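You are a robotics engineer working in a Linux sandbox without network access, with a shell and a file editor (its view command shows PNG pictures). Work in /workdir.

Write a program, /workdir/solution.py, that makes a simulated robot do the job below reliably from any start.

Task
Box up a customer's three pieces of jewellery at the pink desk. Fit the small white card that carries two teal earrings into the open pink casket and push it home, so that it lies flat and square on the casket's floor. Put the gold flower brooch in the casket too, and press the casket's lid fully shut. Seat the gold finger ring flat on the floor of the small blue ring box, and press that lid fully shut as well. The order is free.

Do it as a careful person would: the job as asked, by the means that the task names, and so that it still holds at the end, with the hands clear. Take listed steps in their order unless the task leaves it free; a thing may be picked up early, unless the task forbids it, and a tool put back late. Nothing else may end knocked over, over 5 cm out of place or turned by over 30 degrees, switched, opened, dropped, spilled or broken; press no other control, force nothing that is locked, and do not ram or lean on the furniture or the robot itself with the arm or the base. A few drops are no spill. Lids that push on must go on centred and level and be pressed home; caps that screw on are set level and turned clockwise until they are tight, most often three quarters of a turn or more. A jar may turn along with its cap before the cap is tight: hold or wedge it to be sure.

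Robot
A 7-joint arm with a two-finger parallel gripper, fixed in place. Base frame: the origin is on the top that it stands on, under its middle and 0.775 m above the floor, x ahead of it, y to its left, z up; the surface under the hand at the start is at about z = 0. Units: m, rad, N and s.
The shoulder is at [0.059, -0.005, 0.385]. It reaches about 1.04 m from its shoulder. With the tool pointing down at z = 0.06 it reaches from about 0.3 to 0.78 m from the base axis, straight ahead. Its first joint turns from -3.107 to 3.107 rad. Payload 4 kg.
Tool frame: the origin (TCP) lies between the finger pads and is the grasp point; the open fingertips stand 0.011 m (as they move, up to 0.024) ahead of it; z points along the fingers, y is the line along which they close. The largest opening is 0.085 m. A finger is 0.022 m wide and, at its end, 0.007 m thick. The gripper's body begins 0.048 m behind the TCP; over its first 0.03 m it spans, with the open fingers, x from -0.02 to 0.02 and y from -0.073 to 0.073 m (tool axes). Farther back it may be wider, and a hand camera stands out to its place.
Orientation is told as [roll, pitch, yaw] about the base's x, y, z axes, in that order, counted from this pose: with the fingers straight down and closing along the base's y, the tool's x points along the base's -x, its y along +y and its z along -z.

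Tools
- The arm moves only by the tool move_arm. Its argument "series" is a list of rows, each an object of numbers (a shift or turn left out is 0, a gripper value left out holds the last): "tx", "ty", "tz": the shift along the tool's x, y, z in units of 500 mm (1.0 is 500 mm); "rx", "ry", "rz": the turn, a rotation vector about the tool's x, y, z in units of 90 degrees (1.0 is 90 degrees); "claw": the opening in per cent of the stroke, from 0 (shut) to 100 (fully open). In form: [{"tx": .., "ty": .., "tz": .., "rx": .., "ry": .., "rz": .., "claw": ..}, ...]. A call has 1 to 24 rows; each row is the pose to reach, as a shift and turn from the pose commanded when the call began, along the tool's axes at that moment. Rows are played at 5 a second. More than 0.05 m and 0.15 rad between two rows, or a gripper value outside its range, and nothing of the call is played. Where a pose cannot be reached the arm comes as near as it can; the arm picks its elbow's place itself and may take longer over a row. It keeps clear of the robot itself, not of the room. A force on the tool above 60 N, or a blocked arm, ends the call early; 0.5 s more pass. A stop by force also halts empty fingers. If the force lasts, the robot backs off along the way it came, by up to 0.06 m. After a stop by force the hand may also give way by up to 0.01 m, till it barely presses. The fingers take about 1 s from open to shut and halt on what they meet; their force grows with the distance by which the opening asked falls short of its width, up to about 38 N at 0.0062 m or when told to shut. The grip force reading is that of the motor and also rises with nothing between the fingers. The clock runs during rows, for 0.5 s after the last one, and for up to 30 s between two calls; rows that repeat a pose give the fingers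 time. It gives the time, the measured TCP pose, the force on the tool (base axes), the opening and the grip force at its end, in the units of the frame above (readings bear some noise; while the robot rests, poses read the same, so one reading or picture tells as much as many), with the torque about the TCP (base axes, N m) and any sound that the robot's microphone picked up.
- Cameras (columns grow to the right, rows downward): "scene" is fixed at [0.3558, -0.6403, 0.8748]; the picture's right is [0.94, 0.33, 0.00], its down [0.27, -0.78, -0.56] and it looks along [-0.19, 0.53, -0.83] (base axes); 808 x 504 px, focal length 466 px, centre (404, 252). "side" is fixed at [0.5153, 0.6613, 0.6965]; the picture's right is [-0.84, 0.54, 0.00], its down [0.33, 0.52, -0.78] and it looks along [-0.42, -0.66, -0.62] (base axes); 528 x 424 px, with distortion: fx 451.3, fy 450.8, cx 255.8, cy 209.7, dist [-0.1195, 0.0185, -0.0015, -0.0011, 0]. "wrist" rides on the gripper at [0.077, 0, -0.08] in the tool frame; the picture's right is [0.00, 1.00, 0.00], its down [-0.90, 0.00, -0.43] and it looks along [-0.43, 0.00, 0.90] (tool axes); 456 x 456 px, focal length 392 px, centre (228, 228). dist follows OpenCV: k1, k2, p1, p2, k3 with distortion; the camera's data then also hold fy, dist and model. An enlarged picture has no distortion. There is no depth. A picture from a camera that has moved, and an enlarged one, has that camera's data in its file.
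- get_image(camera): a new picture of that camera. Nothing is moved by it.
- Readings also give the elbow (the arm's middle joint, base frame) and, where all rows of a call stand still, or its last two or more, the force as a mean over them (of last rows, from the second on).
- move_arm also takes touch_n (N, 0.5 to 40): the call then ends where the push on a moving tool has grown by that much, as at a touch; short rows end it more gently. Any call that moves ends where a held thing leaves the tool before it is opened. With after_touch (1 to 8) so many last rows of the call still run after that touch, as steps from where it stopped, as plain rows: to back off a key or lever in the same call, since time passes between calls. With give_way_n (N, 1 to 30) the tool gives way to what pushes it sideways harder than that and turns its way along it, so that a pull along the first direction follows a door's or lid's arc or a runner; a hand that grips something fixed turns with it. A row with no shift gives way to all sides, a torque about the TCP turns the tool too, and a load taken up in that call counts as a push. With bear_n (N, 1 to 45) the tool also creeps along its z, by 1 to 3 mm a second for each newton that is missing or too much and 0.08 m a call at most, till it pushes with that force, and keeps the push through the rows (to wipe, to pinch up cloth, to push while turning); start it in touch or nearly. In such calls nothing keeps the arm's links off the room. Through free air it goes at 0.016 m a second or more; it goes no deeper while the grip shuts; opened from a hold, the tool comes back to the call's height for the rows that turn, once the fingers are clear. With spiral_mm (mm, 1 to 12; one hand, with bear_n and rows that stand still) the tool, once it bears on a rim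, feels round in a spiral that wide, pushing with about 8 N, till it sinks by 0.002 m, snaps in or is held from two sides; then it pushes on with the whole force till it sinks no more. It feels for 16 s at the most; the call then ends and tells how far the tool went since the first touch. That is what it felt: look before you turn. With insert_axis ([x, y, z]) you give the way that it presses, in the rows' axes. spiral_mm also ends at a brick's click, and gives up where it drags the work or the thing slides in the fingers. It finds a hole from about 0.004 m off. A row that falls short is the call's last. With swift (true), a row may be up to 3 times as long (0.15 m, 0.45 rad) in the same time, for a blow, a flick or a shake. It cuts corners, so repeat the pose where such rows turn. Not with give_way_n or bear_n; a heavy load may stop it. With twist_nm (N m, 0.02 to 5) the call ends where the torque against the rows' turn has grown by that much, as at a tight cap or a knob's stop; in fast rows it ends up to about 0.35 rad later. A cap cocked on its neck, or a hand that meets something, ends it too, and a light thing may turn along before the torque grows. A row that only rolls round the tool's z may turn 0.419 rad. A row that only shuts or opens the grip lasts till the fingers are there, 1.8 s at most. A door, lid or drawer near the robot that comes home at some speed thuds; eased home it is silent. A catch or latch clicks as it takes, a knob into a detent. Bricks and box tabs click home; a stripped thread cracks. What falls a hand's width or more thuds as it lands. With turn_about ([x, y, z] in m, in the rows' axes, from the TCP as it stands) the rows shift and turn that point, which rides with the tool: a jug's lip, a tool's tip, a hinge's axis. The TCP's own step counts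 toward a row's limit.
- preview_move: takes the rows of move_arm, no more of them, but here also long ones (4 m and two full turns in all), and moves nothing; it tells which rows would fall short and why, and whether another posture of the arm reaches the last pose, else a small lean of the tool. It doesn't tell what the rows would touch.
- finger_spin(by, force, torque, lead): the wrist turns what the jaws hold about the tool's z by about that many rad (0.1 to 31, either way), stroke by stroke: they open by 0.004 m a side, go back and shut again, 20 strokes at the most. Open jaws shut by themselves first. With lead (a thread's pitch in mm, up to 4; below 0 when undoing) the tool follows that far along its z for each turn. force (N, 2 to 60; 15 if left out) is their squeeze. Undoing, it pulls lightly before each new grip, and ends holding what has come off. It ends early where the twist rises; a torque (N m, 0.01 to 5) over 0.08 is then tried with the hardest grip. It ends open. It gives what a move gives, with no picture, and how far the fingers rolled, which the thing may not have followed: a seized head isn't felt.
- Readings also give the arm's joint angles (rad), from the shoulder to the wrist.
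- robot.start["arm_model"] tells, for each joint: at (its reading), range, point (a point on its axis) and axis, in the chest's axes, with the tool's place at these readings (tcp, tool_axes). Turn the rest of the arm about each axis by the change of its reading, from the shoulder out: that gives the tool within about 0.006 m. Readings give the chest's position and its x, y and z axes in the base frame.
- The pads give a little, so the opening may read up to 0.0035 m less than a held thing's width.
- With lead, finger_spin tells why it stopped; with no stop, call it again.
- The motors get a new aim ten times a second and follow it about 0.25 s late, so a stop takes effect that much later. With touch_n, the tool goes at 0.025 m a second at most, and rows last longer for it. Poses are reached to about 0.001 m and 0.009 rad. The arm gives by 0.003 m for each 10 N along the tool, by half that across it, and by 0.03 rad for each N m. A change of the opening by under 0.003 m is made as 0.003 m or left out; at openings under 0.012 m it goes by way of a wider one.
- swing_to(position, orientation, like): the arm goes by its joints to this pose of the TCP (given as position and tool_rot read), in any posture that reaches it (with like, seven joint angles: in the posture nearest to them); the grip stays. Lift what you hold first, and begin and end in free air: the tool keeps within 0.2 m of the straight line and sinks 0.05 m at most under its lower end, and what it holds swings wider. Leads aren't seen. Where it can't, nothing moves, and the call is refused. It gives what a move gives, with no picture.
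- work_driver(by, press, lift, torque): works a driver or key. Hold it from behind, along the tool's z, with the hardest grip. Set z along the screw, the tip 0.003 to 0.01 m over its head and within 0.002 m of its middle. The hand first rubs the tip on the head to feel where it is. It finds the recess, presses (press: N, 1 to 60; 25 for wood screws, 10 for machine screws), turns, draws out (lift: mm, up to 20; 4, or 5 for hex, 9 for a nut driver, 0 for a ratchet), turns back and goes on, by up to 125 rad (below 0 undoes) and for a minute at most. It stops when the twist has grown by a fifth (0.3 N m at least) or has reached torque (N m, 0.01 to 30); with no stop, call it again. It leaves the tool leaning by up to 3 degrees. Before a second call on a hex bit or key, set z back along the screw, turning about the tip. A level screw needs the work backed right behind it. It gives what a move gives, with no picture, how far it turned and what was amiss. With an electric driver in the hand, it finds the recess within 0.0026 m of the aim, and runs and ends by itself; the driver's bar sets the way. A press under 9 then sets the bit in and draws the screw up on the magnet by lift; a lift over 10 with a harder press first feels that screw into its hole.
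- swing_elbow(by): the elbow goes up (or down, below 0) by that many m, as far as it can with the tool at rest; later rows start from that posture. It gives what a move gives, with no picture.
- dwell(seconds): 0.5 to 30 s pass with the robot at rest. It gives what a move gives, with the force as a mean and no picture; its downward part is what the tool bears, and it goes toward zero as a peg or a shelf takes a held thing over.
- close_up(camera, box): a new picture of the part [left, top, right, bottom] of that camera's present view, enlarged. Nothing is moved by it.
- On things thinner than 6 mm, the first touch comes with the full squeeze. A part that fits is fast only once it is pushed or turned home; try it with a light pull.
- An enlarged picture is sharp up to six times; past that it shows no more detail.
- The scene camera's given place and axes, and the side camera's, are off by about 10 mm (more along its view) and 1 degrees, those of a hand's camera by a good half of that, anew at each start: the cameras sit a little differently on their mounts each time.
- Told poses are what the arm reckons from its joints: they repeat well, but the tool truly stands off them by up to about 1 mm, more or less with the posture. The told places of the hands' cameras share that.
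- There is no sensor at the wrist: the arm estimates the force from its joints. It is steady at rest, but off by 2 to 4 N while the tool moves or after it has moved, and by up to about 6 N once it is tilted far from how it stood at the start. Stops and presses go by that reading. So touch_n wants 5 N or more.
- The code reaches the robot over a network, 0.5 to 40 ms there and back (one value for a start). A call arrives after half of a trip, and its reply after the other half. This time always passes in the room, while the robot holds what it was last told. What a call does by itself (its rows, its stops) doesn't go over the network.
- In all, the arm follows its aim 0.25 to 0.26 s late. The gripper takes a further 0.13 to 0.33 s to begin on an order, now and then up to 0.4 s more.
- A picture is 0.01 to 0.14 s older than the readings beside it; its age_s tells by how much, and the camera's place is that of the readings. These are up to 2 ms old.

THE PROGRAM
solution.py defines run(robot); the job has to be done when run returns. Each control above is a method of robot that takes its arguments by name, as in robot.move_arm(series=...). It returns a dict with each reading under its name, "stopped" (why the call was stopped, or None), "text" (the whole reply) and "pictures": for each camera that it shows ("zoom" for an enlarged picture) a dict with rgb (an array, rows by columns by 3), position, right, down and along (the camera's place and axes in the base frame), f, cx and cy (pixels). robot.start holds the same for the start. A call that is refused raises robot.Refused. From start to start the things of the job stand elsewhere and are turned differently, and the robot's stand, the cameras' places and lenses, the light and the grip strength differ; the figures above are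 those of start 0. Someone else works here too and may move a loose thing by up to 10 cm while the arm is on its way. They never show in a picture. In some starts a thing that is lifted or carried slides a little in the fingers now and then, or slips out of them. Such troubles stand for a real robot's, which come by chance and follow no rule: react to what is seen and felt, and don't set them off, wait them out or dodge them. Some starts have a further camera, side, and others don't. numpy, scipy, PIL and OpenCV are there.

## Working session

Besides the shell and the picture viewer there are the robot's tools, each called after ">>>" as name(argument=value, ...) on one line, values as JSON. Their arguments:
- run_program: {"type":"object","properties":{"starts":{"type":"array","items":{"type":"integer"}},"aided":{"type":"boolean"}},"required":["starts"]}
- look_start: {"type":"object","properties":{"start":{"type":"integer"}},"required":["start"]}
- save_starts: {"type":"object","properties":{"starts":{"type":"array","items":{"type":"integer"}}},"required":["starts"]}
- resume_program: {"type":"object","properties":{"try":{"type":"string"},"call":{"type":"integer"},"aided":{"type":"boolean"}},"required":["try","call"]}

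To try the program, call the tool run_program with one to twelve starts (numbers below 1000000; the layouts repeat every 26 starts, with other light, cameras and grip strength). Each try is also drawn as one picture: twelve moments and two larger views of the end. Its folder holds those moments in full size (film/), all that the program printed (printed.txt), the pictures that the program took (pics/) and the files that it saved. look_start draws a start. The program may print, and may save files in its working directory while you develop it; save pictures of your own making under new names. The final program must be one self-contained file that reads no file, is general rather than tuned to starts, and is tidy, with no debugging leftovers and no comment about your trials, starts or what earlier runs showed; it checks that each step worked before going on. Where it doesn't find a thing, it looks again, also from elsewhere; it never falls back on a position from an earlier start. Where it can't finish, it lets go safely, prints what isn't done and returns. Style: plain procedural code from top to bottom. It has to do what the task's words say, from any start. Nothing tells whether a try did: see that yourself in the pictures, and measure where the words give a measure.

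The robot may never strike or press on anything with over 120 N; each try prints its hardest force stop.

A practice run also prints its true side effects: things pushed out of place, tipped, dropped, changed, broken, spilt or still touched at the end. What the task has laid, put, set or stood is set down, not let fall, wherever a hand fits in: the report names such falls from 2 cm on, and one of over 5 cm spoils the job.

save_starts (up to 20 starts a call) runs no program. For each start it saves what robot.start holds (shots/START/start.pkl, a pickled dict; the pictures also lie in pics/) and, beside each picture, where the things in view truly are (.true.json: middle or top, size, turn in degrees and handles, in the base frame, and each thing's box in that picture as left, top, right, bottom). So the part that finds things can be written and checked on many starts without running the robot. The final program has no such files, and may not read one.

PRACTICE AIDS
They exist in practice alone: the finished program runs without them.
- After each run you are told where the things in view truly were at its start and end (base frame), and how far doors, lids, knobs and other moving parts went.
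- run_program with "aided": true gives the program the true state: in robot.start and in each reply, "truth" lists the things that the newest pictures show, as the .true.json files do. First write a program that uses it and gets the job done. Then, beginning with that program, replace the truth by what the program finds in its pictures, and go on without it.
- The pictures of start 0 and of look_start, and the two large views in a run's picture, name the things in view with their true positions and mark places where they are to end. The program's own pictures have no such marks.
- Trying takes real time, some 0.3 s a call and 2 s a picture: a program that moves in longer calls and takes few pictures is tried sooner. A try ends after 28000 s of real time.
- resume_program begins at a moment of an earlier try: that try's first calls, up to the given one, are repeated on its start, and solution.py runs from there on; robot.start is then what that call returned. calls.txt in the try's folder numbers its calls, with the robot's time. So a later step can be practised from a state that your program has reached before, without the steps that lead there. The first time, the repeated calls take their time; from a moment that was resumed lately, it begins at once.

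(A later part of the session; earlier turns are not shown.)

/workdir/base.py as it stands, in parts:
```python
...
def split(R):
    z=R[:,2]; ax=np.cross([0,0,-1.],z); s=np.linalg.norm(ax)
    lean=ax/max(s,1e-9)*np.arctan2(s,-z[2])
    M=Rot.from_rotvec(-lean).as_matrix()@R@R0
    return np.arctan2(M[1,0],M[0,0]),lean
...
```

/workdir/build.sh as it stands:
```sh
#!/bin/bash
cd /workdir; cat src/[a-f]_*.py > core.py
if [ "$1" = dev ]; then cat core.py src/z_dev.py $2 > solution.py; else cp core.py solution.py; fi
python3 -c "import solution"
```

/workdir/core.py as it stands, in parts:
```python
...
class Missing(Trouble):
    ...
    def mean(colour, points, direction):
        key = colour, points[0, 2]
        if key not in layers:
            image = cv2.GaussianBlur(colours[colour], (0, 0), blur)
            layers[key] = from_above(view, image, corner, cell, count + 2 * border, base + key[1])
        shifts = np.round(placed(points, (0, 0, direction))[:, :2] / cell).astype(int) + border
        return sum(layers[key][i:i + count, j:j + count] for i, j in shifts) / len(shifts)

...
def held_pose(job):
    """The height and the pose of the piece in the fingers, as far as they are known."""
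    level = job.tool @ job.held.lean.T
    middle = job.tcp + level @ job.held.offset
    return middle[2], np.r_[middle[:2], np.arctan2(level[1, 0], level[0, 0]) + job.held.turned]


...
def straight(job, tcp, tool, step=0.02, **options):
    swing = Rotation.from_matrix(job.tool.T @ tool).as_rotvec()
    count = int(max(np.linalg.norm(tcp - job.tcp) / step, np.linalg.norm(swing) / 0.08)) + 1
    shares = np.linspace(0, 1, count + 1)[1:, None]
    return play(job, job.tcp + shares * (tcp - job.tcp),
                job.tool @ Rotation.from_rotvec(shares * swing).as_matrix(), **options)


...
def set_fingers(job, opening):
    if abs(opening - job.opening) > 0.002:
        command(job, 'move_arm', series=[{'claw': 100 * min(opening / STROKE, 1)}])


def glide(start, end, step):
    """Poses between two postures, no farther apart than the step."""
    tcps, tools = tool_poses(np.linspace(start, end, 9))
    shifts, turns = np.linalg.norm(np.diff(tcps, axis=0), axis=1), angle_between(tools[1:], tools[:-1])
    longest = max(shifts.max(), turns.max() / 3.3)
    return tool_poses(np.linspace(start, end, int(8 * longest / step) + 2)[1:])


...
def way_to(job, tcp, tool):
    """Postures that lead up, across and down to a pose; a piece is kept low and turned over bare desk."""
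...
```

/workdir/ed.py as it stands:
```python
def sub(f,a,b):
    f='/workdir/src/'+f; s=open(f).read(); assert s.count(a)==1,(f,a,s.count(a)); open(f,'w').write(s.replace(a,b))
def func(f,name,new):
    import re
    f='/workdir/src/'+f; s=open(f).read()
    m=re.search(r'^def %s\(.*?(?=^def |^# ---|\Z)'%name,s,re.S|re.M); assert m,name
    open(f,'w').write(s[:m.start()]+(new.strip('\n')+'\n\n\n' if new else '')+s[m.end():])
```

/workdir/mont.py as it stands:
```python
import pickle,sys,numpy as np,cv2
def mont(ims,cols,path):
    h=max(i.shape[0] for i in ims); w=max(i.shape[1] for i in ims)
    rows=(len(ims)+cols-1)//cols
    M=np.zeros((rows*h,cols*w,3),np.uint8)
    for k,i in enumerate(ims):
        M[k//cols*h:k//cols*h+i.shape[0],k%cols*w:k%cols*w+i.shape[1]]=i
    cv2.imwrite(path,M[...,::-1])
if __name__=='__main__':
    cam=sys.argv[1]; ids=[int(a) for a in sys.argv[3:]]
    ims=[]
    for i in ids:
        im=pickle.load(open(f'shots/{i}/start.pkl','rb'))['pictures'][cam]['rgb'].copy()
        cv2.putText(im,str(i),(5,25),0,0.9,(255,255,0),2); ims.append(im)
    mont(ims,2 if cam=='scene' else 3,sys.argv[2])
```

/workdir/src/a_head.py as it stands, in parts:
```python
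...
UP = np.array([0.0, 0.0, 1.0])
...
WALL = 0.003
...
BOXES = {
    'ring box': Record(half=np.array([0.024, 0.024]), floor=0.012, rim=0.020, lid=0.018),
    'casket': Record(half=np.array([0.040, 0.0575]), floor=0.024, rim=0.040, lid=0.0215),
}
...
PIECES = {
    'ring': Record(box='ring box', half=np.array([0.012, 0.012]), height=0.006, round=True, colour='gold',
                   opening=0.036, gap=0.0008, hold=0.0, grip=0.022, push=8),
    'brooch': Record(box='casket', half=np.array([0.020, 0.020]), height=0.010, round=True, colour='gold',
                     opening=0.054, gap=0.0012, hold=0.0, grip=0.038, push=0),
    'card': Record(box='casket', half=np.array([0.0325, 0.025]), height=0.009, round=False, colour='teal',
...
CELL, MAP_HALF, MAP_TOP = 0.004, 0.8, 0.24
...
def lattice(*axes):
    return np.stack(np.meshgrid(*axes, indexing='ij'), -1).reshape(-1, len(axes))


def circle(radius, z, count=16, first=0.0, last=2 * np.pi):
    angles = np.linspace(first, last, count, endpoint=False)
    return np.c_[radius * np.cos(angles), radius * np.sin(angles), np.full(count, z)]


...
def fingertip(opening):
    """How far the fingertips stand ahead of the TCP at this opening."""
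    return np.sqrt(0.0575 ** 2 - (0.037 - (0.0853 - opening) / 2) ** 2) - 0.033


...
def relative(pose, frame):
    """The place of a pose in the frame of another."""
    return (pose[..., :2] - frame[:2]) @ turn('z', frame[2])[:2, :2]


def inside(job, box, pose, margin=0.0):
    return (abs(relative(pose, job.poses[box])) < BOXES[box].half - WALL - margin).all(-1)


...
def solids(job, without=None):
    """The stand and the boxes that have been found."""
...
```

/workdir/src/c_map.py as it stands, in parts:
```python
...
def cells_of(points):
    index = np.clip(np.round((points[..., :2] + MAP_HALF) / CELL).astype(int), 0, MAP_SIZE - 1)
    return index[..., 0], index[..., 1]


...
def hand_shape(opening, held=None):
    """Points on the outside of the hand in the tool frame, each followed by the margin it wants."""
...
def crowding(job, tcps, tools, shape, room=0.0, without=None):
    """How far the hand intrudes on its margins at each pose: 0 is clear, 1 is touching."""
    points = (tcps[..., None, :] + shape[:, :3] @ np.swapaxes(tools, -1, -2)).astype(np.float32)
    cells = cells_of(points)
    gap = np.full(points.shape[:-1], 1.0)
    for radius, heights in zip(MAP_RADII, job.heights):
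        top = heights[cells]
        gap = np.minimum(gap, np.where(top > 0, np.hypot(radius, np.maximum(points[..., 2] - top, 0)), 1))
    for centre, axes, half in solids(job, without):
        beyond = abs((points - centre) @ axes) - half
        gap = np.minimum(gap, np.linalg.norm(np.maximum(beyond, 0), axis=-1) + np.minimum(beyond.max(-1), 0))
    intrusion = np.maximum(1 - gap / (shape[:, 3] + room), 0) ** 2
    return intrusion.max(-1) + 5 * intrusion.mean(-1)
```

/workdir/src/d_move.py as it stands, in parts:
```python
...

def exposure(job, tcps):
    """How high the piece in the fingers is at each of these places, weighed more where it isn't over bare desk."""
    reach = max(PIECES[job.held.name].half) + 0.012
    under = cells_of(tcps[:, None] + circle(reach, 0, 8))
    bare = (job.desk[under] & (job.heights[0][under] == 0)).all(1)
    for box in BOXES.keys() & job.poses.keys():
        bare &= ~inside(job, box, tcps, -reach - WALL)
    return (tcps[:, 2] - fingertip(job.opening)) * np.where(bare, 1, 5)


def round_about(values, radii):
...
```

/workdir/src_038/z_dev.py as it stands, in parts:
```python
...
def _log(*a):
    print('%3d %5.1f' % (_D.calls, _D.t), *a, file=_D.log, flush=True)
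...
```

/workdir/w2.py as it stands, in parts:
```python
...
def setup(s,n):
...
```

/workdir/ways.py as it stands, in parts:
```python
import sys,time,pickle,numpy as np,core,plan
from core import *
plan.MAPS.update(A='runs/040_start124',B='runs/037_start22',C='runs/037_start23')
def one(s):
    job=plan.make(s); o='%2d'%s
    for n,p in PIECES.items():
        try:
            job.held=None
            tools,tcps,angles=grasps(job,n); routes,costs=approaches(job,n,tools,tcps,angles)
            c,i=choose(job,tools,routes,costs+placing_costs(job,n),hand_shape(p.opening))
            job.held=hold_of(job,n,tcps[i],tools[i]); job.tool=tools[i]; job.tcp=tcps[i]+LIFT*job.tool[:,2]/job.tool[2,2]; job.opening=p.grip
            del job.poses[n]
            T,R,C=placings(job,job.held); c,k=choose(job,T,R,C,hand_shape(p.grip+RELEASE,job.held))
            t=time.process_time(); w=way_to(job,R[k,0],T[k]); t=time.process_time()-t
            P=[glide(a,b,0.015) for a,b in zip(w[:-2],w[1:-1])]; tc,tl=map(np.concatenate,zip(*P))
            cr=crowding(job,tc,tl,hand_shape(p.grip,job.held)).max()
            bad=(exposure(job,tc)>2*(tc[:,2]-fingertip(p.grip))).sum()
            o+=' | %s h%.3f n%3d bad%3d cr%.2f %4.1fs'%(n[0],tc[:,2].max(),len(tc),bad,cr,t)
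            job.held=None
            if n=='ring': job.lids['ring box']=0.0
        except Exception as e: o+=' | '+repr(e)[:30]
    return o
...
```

View /workdir/v/b.png

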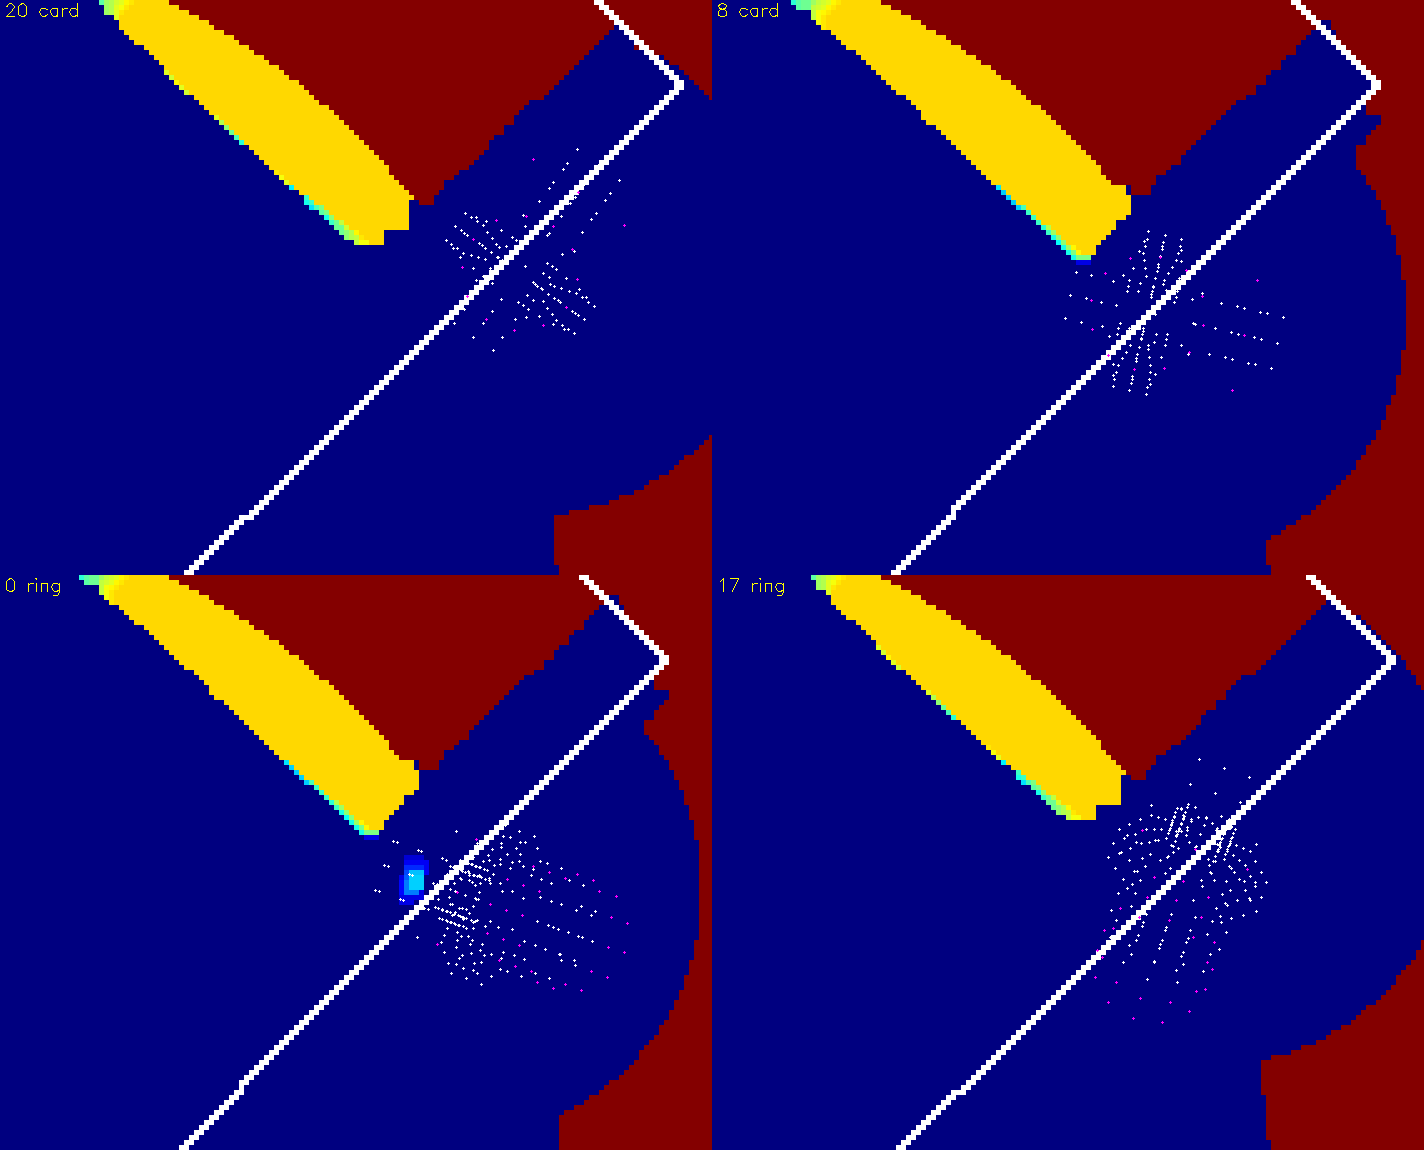

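```bash
cd /workdir && python3 - <<'E'
from ed import *
func('d_move.py','exposure','''
def exposure(job, tcps):
    """How badly the piece in the fingers would fall at each of these places: least from low over bare desk."""
    reach = max(PIECES[job.held.name].half) + 0.012
    under = cells_of(tcps[:, None] + circle(reach, 0, 8))
    bare = (job.heights[0][under] == 0).all(1)
    for box in BOXES.keys() & job.poses.keys():
        bare &= ~inside(job, box, tcps, -reach - WALL)
    return (tcps[:, 2] - fingertip(job.opening)) * np.where(bare, 1, 5) + 4 * (~job.desk[under]).mean(1) ** 2
''')
s=open('ways.py').read()
s=s.replace("bad=(exposure(job,tc)>2*(tc[:,2]-fingertip(p.grip))).sum()","bad=(exposure(job,tc)>2*(tc[:,2]-fingertip(p.grip))).sum(); off=(~job.desk[cells_of(tc)]).sum()").replace("bad%3d cr","bad%3d off%2d cr").replace("len(tc),bad,cr","len(tc),bad,off,cr")
s=s.replace("from core import *","from core import *\nimport os\nif os.environ.get('OLD'):\n    import sol_038; way_to=sol_038.way_to")
open('ways.py','w').write(s)
E
./build.sh; OLD=1 OMP_NUM_THREADS=1 python3 ways.py > ways_old.txt;  OMP_NUM_THREADS=1 python3 ways.py > ways_new.txt; paste -d'\n' ways_old.txt ways_new.txt
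```

```text
 0 | r h0.207 n 23 bad  4 off 0 cr0.00  1.3s | b h0.160 n 32 bad  7 off 0 cr0.00  0.8s | c h0.080 n 29 bad 12 off 0 cr0.00  0.2s
 0 | r h0.117 n 26 bad  5 off 0 cr0.00  1.5s | b h0.160 n 33 bad  8 off 0 cr0.00  4.1s | c h0.080 n 45 bad 10 off 0 cr0.00  1.2s
 1 | r h0.069 n 15 bad  4 off 0 cr0.00  0.2s | b h0.160 n 22 bad  6 off 0 cr0.00  0.6s | c h0.132 n 51 bad 19 off 0 cr0.00  0.9s
 1 | r h0.069 n 15 bad  4 off 0 cr0.00  0.6s | b h0.160 n 24 bad 12 off 0 cr0.00  3.8s | c h0.087 n 64 bad  7 off 0 cr0.00  2.1s
 2 | r h0.087 n 22 bad  4 off 0 cr0.00  0.3s | b h0.162 n 52 bad 39 off 0 cr0.00  1.4s | c h0.080 n 39 bad  7 off 0 cr0.00  0.3s
 2 | r h0.087 n 28 bad  4 off 0 cr0.00  1.1s | b h0.162 n 68 bad 28 off 0 cr0.00  9.8s | c h0.086 n 26 bad  9 off 0 cr0.00  1.4s
 3 | r h0.087 n 19 bad  4 off 0 cr0.00  0.5s | b h0.161 n 45 bad  8 off 0 cr0.00  0.9s | c h0.082 n 29 bad 13 off 0 cr0.00  1.6s
 3 | r h0.087 n 24 bad  4 off 0 cr0.00  1.4s | b h0.161 n 46 bad 21 off 0 cr0.00  6.9s | c h0.082 n 31 bad 14 off 0 cr0.00  0.9s
 4 | r h0.069 n  7 bad  5 off 0 cr0.00  0.2s | b h0.162 n 61 bad 19 off 0 cr0.00  1.6s | c h0.080 n 11 bad  6 off 0 cr0.00  0.2s
 4 | r h0.069 n 11 bad  4 off 0 cr0.00  0.6s | b h0.132 n 69 bad 21 off 0 cr0.00  7.4s | c h0.080 n 12 bad  6 off 0 cr0.00  0.6s
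 5 | r h0.191 n  5 bad  5 off 0 cr0.00  0.5s | b h0.161 n 38 bad  8 off 0 cr0.00  1.0s | c h0.080 n 46 bad 10 off 0 cr0.00  0.4s
 5 | r h0.191 n 18 bad  7 off 0 cr0.00  2.9s | b h0.161 n 42 bad 16 off 0 cr0.00  5.7s | c h0.080 n 42 bad 15 off 0 cr0.00  2.4s
 6 | r h0.069 n 35 bad  4 off 0 cr0.00  0.4s | b h0.117 n 76 bad 50 off 0 cr0.00  1.6s | c h0.088 n 12 bad  8 off 0 cr0.00  0.1s
 6 | r h0.069 n 37 bad  4 off 0 cr0.00  1.0s | b h0.117 n 78 bad 33 off 0 cr0.00  8.2s | c h0.082 n 17 bad  7 off 0 cr0.00  0.9s
 7 | r h0.069 n 39 bad  4 off 0 cr0.00  0.5s | b h0.162 n 56 bad 15 off 0 cr0.00  1.3s | c h0.080 n 12 bad  6 off 0 cr0.00  0.2s
 7 | r h0.069 n 40 bad  4 off 0 cr0.00  0.9s | b h0.147 n 57 bad 24 off 0 cr0.00  8.5s | c h0.080 n 14 bad  6 off 0 cr0.00  0.7s
 8 | r h0.087 n 30 bad  4 off 0 cr0.00  0.4s | b h0.161 n 41 bad 12 off 0 cr0.00  0.9s | c h0.236 n 26 bad  9 off 0 cr0.00  1.4s
 8 | r h0.087 n 31 bad  4 off 0 cr0.00  1.8s | b h0.131 n 43 bad 35 off 0 cr0.00  6.9s | c h0.080 n 40 bad 15 off 0 cr0.00  1.5s
 9 | r h0.162 n 24 bad  4 off 0 cr0.00  0.8s | b h0.161 n 16 bad  8 off 0 cr0.00  0.5s | c h0.080 n 34 bad 14 off 0 cr0.00  0.3s
 9 | r h0.102 n 24 bad  4 off 0 cr0.00  1.1s | b h0.161 n 15 bad  8 off 0 cr0.00  2.3s | c h0.080 n 48 bad 15 off 0 cr0.00  1.6s
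10 | r h0.087 n 15 bad  4 off 0 cr0.00  0.3s | b h0.160 n 24 bad  7 off 0 cr0.00  0.6s | c h0.080 n 15 bad 10 off 0 cr0.00  0.1s
10 | r h0.087 n 17 bad  4 off 0 cr0.00  1.2s | b h0.160 n 25 bad  8 off 0 cr0.00  3.4s | c h0.086 n 16 bad  8 off 0 cr0.00  1.1s
11 | r h0.087 n 37 bad  4 off 0 cr0.00  0.5s | b h0.175 n 33 bad 14 off 0 cr0.00  1.1s | c h0.083 n 31 bad  8 off 0 cr0.00  0.3s
11 | r h0.087 n 38 bad  4 off 0 cr0.00  2.1s | b h0.160 n 32 bad  8 off 0 cr0.00  4.1s | c h0.089 n 31 bad 14 off 0 cr0.00  1.7s
12 | r h0.087 n 37 bad  4 off 0 cr0.00  0.5s | b h0.162 n 46 bad 17 off 0 cr0.00  1.1s | c h0.080 n 32 bad  9 off 0 cr0.00  0.2s
12 | r h0.087 n 37 bad  4 off 0 cr0.00  2.0s | b h0.162 n 49 bad 19 off 0 cr0.00  6.2s | c h0.086 n 23 bad  9 off 0 cr0.00  1.2s
13 | r h0.087 n 44 bad  4 off 0 cr0.00  0.6s | b h0.132 n 58 bad 33 off 0 cr0.00  1.3s | c h0.080 n 15 bad  9 off 0 cr0.00  0.2s
13 | r h0.087 n 44 bad  4 off 0 cr0.00  2.4s | b h0.117 n 66 bad 20 off 0 cr0.00  6.7s | c h0.080 n 26 bad 10 off 0 cr0.00  1.0s
14 | r h0.087 n 30 bad  4 off 0 cr0.00  0.5s | b h0.132 n 54 bad 29 off 0 cr0.00  1.1s | c h0.080 n 16 bad  7 off 0 cr0.00  0.2s
14 | r h0.087 n 30 bad  4 off 0 cr0.00  1.7s | b h0.132 n 56 bad 19 off 0 cr0.00  6.2s | c h0.086 n 16 bad  7 off 0 cr0.00  1.0s
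15 | r h0.069 n 16 bad  7 off 0 cr0.00  0.2s | b h0.160 n 19 bad  6 off 0 cr0.00  0.6s | c h0.081 n 28 bad  8 off 0 cr0.00  0.2s
15 | r h0.072 n 18 bad  4 off 0 cr0.00  0.8s | b h0.160 n 20 bad 10 off 0 cr0.00  3.0s | c h0.081 n 34 bad  7 off 0 cr0.00  1.0s
16 | r h0.132 n 25 bad  7 off 0 cr0.00  0.8s | b h0.175 n 36 bad 14 off 0 cr0.00  1.0s | c h0.080 n 22 bad 10 off 0 cr0.00  0.2s
16 | r h0.087 n 24 bad  6 off 0 cr0.00  1.3s | b h0.160 n 36 bad  9 off 0 cr0.00  3.9s | c h0.080 n 37 bad 11 off 0 cr0.00  1.1s
17 | r h0.192 n 28 bad  7 off 0 cr0.00  1.3s | b h0.160 n 29 bad  8 off 0 cr0.00  0.8s | c h0.081 n 19 bad  7 off 0 cr0.00  0.2s
17 | r h0.069 n 33 bad 18 off 3 cr0.00  2.6s | b h0.160 n 30 bad  8 off 0 cr0.00  3.8s | c h0.087 n 22 bad 10 off 0 cr0.00  1.3s
18 | r h0.087 n 19 bad  4 off 0 cr0.00  0.4s | b h0.162 n 45 bad 24 off 0 cr0.00  1.3s | c h0.206 n 43 bad 11 off 0 cr0.00  1.6s
18 | r h0.087 n 19 bad  4 off 0 cr0.00  1.1s | b h0.132 n 46 bad 21 off 0 cr0.00  5.0s | c h0.080 n 51 bad 15 off 0 cr0.00  1.6s
19 | r h0.087 n  6 bad  5 off 0 cr0.00  0.2s | b h0.161 n 59 bad 12 off 0 cr0.00  1.3s | c h0.080 n 14 bad  8 off 0 cr0.00  0.2s
19 | r h0.087 n 20 bad  4 off 0 cr0.00  1.0s | b h0.161 n 73 bad 29 off 0 cr0.00 10.9s | c h0.086 n 16 bad  8 off 0 cr0.00  1.1s
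20 | r h0.087 n 13 bad  4 off 0 cr0.00  0.3s | b h0.160 n 38 bad  7 off 0 cr0.00  0.9s | c h0.356 n 49 bad 23 off 1 cr0.00  3.2s
20 | r h0.087 n 12 bad  4 off 0 cr0.00  0.9s | b h0.160 n 40 bad 13 off 0 cr0.00  5.3s | c h0.080 n 54 bad 29 off10 cr0.00  4.5s
21 | r h0.087 n  9 bad  4 off 0 cr0.00  0.3s | b h0.159 n 28 bad  8 off 0 cr0.00  0.7s | c h0.080 n 42 bad 15 off 0 cr0.00  0.3s
21 | r h0.087 n 11 bad  4 off 0 cr0.00  0.8s | b h0.159 n 29 bad  9 off 0 cr0.00  3.5s | c h0.080 n 57 bad 18 off 0 cr0.00  2.1s
22 | r h0.069 n 14 bad  4 off 0 cr0.00  0.2s | b h0.161 n 33 bad  7 off 0 cr0.00  0.8s | c h0.089 n 14 bad  7 off 0 cr0.00  0.2s
22 | r h0.069 n 14 bad  4 off 0 cr0.00  0.6s | b h0.161 n 46 bad 14 off 0 cr0.00  5.2s | c h0.083 n 16 bad  6 off 0 cr0.00  0.7s
23 | r h0.069 n 58 bad  4 off 0 cr0.00  0.4s | b h0.161 n 22 bad 15 off 0 cr0.00  0.7s | c h0.081 n 40 bad 13 off 0 cr0.00  0.3s
23 | r h0.069 n 58 bad  4 off 0 cr0.00  1.5s | b h0.161 n 21 bad 12 off 0 cr0.00  3.3s | c h0.081 n 41 bad  8 off 0 cr0.00  1.1s
24 | r h0.087 n 20 bad  6 off 0 cr0.00  0.5s | b h0.162 n 48 bad 33 off 0 cr0.00  1.4s | c h0.081 n 36 bad  7 off 0 cr0.00  0.2s
24 | r h0.087 n 22 bad  6 off 0 cr0.00  1.1s | b h0.132 n 52 bad 22 off 0 cr0.00  5.8s | c h0.087 n 23 bad  8 off 0 cr0.00  1.4s
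25 | r h0.117 n 22 bad 12 off 0 cr0.00  0.5s | b h0.159 n 28 bad 11 off 0 cr0.00  0.8s | c h0.080 n 10 bad  8 off 0 cr0.00  0.2s
25 | r h0.117 n 24 bad 14 off 0 cr0.00  1.8s | b h0.159 n 28 bad  8 off 0 cr0.00  3.3s | c h0.086 n 14 bad  8 off 0 cr0.00  1.1s
```

```bash
cd /workdir && cat > w4.py <<'E'
from w2 import *
from mont import mont
ims=[]
for a in sys.argv[1:]:
    s,n=a.split(':'); s=int(s)
    job,tcp,tool,a=setup(s,n); shape=hand_shape(job.opening,job.held)
    H=job.heights[0]; im=cv2.applyColorMap((H/0.36*255).astype(np.uint8),cv2.COLORMAP_JET)[...,::-1].copy()
    im[(job.carved==0)&(H==0)]=(40,40,90)
    e=cv2.morphologyEx(job.desk.astype(np.uint8),cv2.MORPH_GRADIENT,np.ones((2,2),np.uint8))>0; im[e]=255
    K=2; im=cv2.resize(im,None,fx=K,fy=K,interpolation=cv2.INTER_NEAREST)
    px=lambda p:(int(((p[1]+.8)/CELL+.5)*K),int(((p[0]+.8)/CELL+.5)*K))
    for c,ax,h in solids(job):
        q=c+lattice(*[[-1,1]]*3)*h@ax.T; cv2.polylines(im,[cv2.convexHull(np.array([px(p) for p in q]))],True,(0,255,0))
    w=way_to(job,tcp,tool); P=[glide(a,b,0.015) for a,b in zip(w[:-2],w[1:-1])]; tc,tl=map(np.concatenate,zip(*P))
    for p,T in zip(tc,tl): cv2.line(im,px(p),px(p+0.03*T[:,0]),(255,128,0)); cv2.circle(im,px(p),2,(255,255,255),-1)
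    im=im[int(.65/CELL*K):int(1.4/CELL*K),int(.15/CELL*K):int(1.2/CELL*K)][::-1,::-1].copy()
    cv2.putText(im,'%d %s h%.3f'%(s,n,tc[:,2].max()),(4,16),0,0.6,(255,255,0),1); ims.append(im)
mont(ims,3,'v/b.png')
E
OMP_NUM_THREADS=1 python3 w4.py 20:card 17:ring 8:card 18:card 8:brooch 3:brooch 19:brooch 7:brooch 21:card
```

```text
(no output)
```

View /workdir/v/b.png

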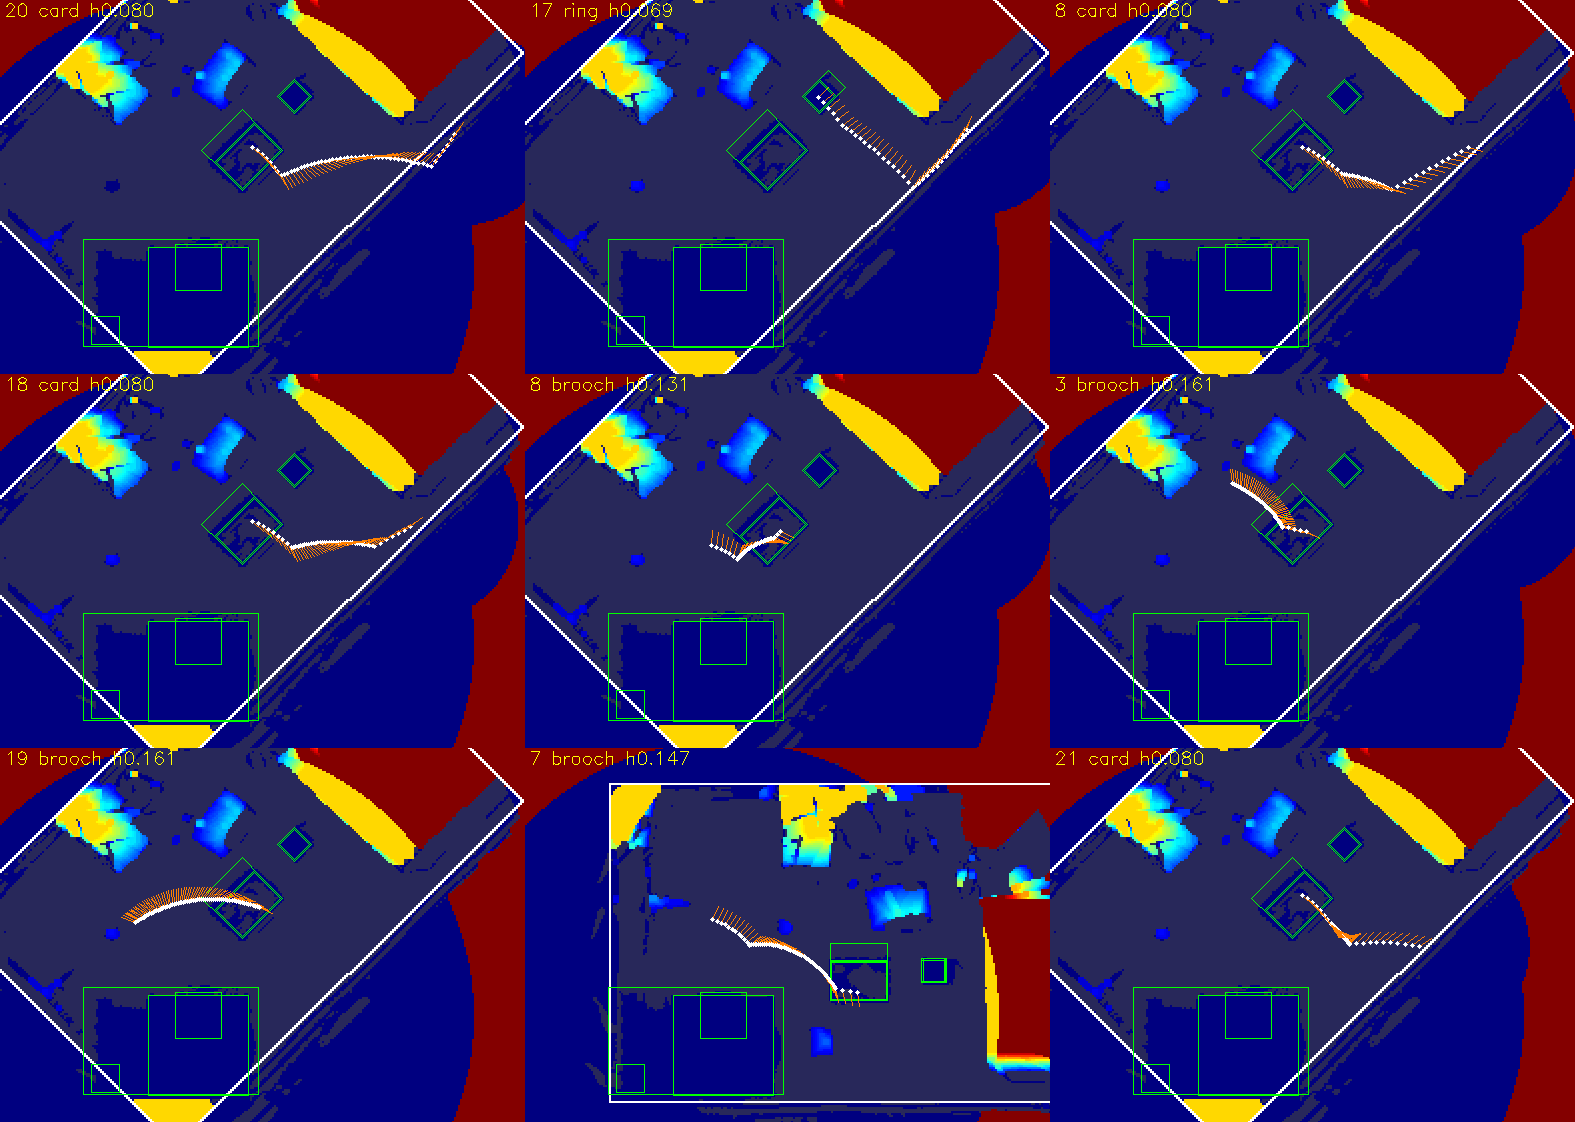

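```bash
cd /workdir && python3 - <<'E'
from ed import *
sub('c_map.py','''    for centre, axes, half in solids(job, without):
        beyond = abs((points - centre) @ axes) - half
        gap = np.minimum(gap, np.linalg.norm(np.maximum(beyond, 0), axis=-1) + np.minimum(beyond.max(-1), 0))
    intrusion = np.maximum(1 - gap / (shape[:, 3] + room), 0) ** 2
''','''    margins = shape[:, 3] + room
    for centre, axes, half in solids(job, without):
        bounds = abs(axes) @ half + margins.max()
        near = np.all([abs(points[..., k] - centre[k]) < bounds[k] for k in range(3)], 0)
        beyond = abs((points[near] - centre) @ axes) - half
        distance = np.linalg.norm(np.maximum(beyond, 0), axis=1) + np.minimum(beyond.max(1), 0)
        gap[near] = np.minimum(gap[near], distance)
    intrusion = np.maximum(1 - gap / margins, 0) ** 2
''')
E
./build.sh; OMP_NUM_THREADS=1 python3 ways.py > ways_new2.txt; diff <(sed 's/ *[0-9.]*s//g' ways_new.txt) <(sed 's/ *[0-9.]*s//g' ways_new2.txt); head -9 ways_new2.txt
```

```text
 0 | r h0.117 n 26 bad  5 off 0 cr0.00  0.6s | b h0.160 n 33 bad  8 off 0 cr0.00  1.3s | c h0.080 n 45 bad 10 off 0 cr0.00  0.5s
 1 | r h0.069 n 15 bad  4 off 0 cr0.00  0.3s | b h0.160 n 24 bad 12 off 0 cr0.00  1.3s | c h0.087 n 64 bad  7 off 0 cr0.00  0.7s
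 2 | r h0.087 n 28 bad  4 off 0 cr0.00  0.4s | b h0.162 n 68 bad 28 off 0 cr0.00  2.4s | c h0.086 n 26 bad  9 off 0 cr0.00  0.5s
 3 | r h0.087 n 24 bad  4 off 0 cr0.00  0.5s | b h0.161 n 46 bad 21 off 0 cr0.00  1.9s | c h0.082 n 31 bad 14 off 0 cr0.00  0.4s
 4 | r h0.069 n 11 bad  4 off 0 cr0.00  0.2s | b h0.132 n 69 bad 21 off 0 cr0.00  1.9s | c h0.080 n 12 bad  6 off 0 cr0.00  0.2s
 5 | r h0.191 n 18 bad  7 off 0 cr0.00  1.1s | b h0.161 n 42 bad 16 off 0 cr0.00  1.6s | c h0.080 n 42 bad 15 off 0 cr0.00  0.7s
 6 | r h0.069 n 37 bad  4 off 0 cr0.00  0.3s | b h0.117 n 78 bad 33 off 0 cr0.00  1.8s | c h0.082 n 17 bad  7 off 0 cr0.00  0.3s
 7 | r h0.069 n 40 bad  4 off 0 cr0.00  0.3s | b h0.147 n 57 bad 24 off 0 cr0.00  2.2s | c h0.080 n 14 bad  6 off 0 cr0.00  0.3s
 8 | r h0.087 n 31 bad  4 off 0 cr0.00  0.6s | b h0.131 n 43 bad 35 off 0 cr0.00  2.0s | c h0.080 n 40 bad 15 off 0 cr0.00  0.6s
```

```bash
cd /workdir && cat > h4.py <<'E'

# harness: each piece is let fall once on the last stretch to its box
_play = play
_H = Record(done=set(), rng=None)
def play(job, tcps, tools, **options):
    if job.held and job.held.name not in _H.done and not options:
        name = job.held.name; box = PIECES[name].box
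        if _H.rng is None: _H.rng = np.random.default_rng(int(job.views[0].rgb.sum())); _H.d = {n: _H.rng.uniform(-1.0, 0.5) for n in PIECES}
        level = tools @ job.held.lean.T
        mid = tcps + level @ job.held.offset
        out = (abs(relative(mid, job.poses[box])) - BOXES[box].half).max(1)
        hit = np.nonzero(out < _H.d[name] * min(PIECES[name].half))[0]
        if len(hit):
            k = hit[0]; _H.done.add(name)
            prev = tcps[k - 1] if k else job.tcp; po = out[k - 1] if k else (abs(relative(held_pose(job)[1], job.poses[box])) - BOXES[box].half).max()
            s = np.clip((po - _H.d[name] * min(PIECES[name].half)) / max(po - out[k], 1e-6), 0, 1)
            _play(job, np.vstack([tcps[:k], prev + s * (tcps[k] - prev)]), tools[:k + 1])
            _log('HARNESS drop', name, _H.d[name], held_pose(job))
            held, job.held = job.held, None
            set_fingers(job, job.opening + 0.012); straight(job, job.tcp + 0.02 * UP, job.tool); job.held = held
            set_fingers(job, 0.0)
    return _play(job, tcps, tools, **options)
E
./build.sh dev h4.py
```

```text
(no output)
```

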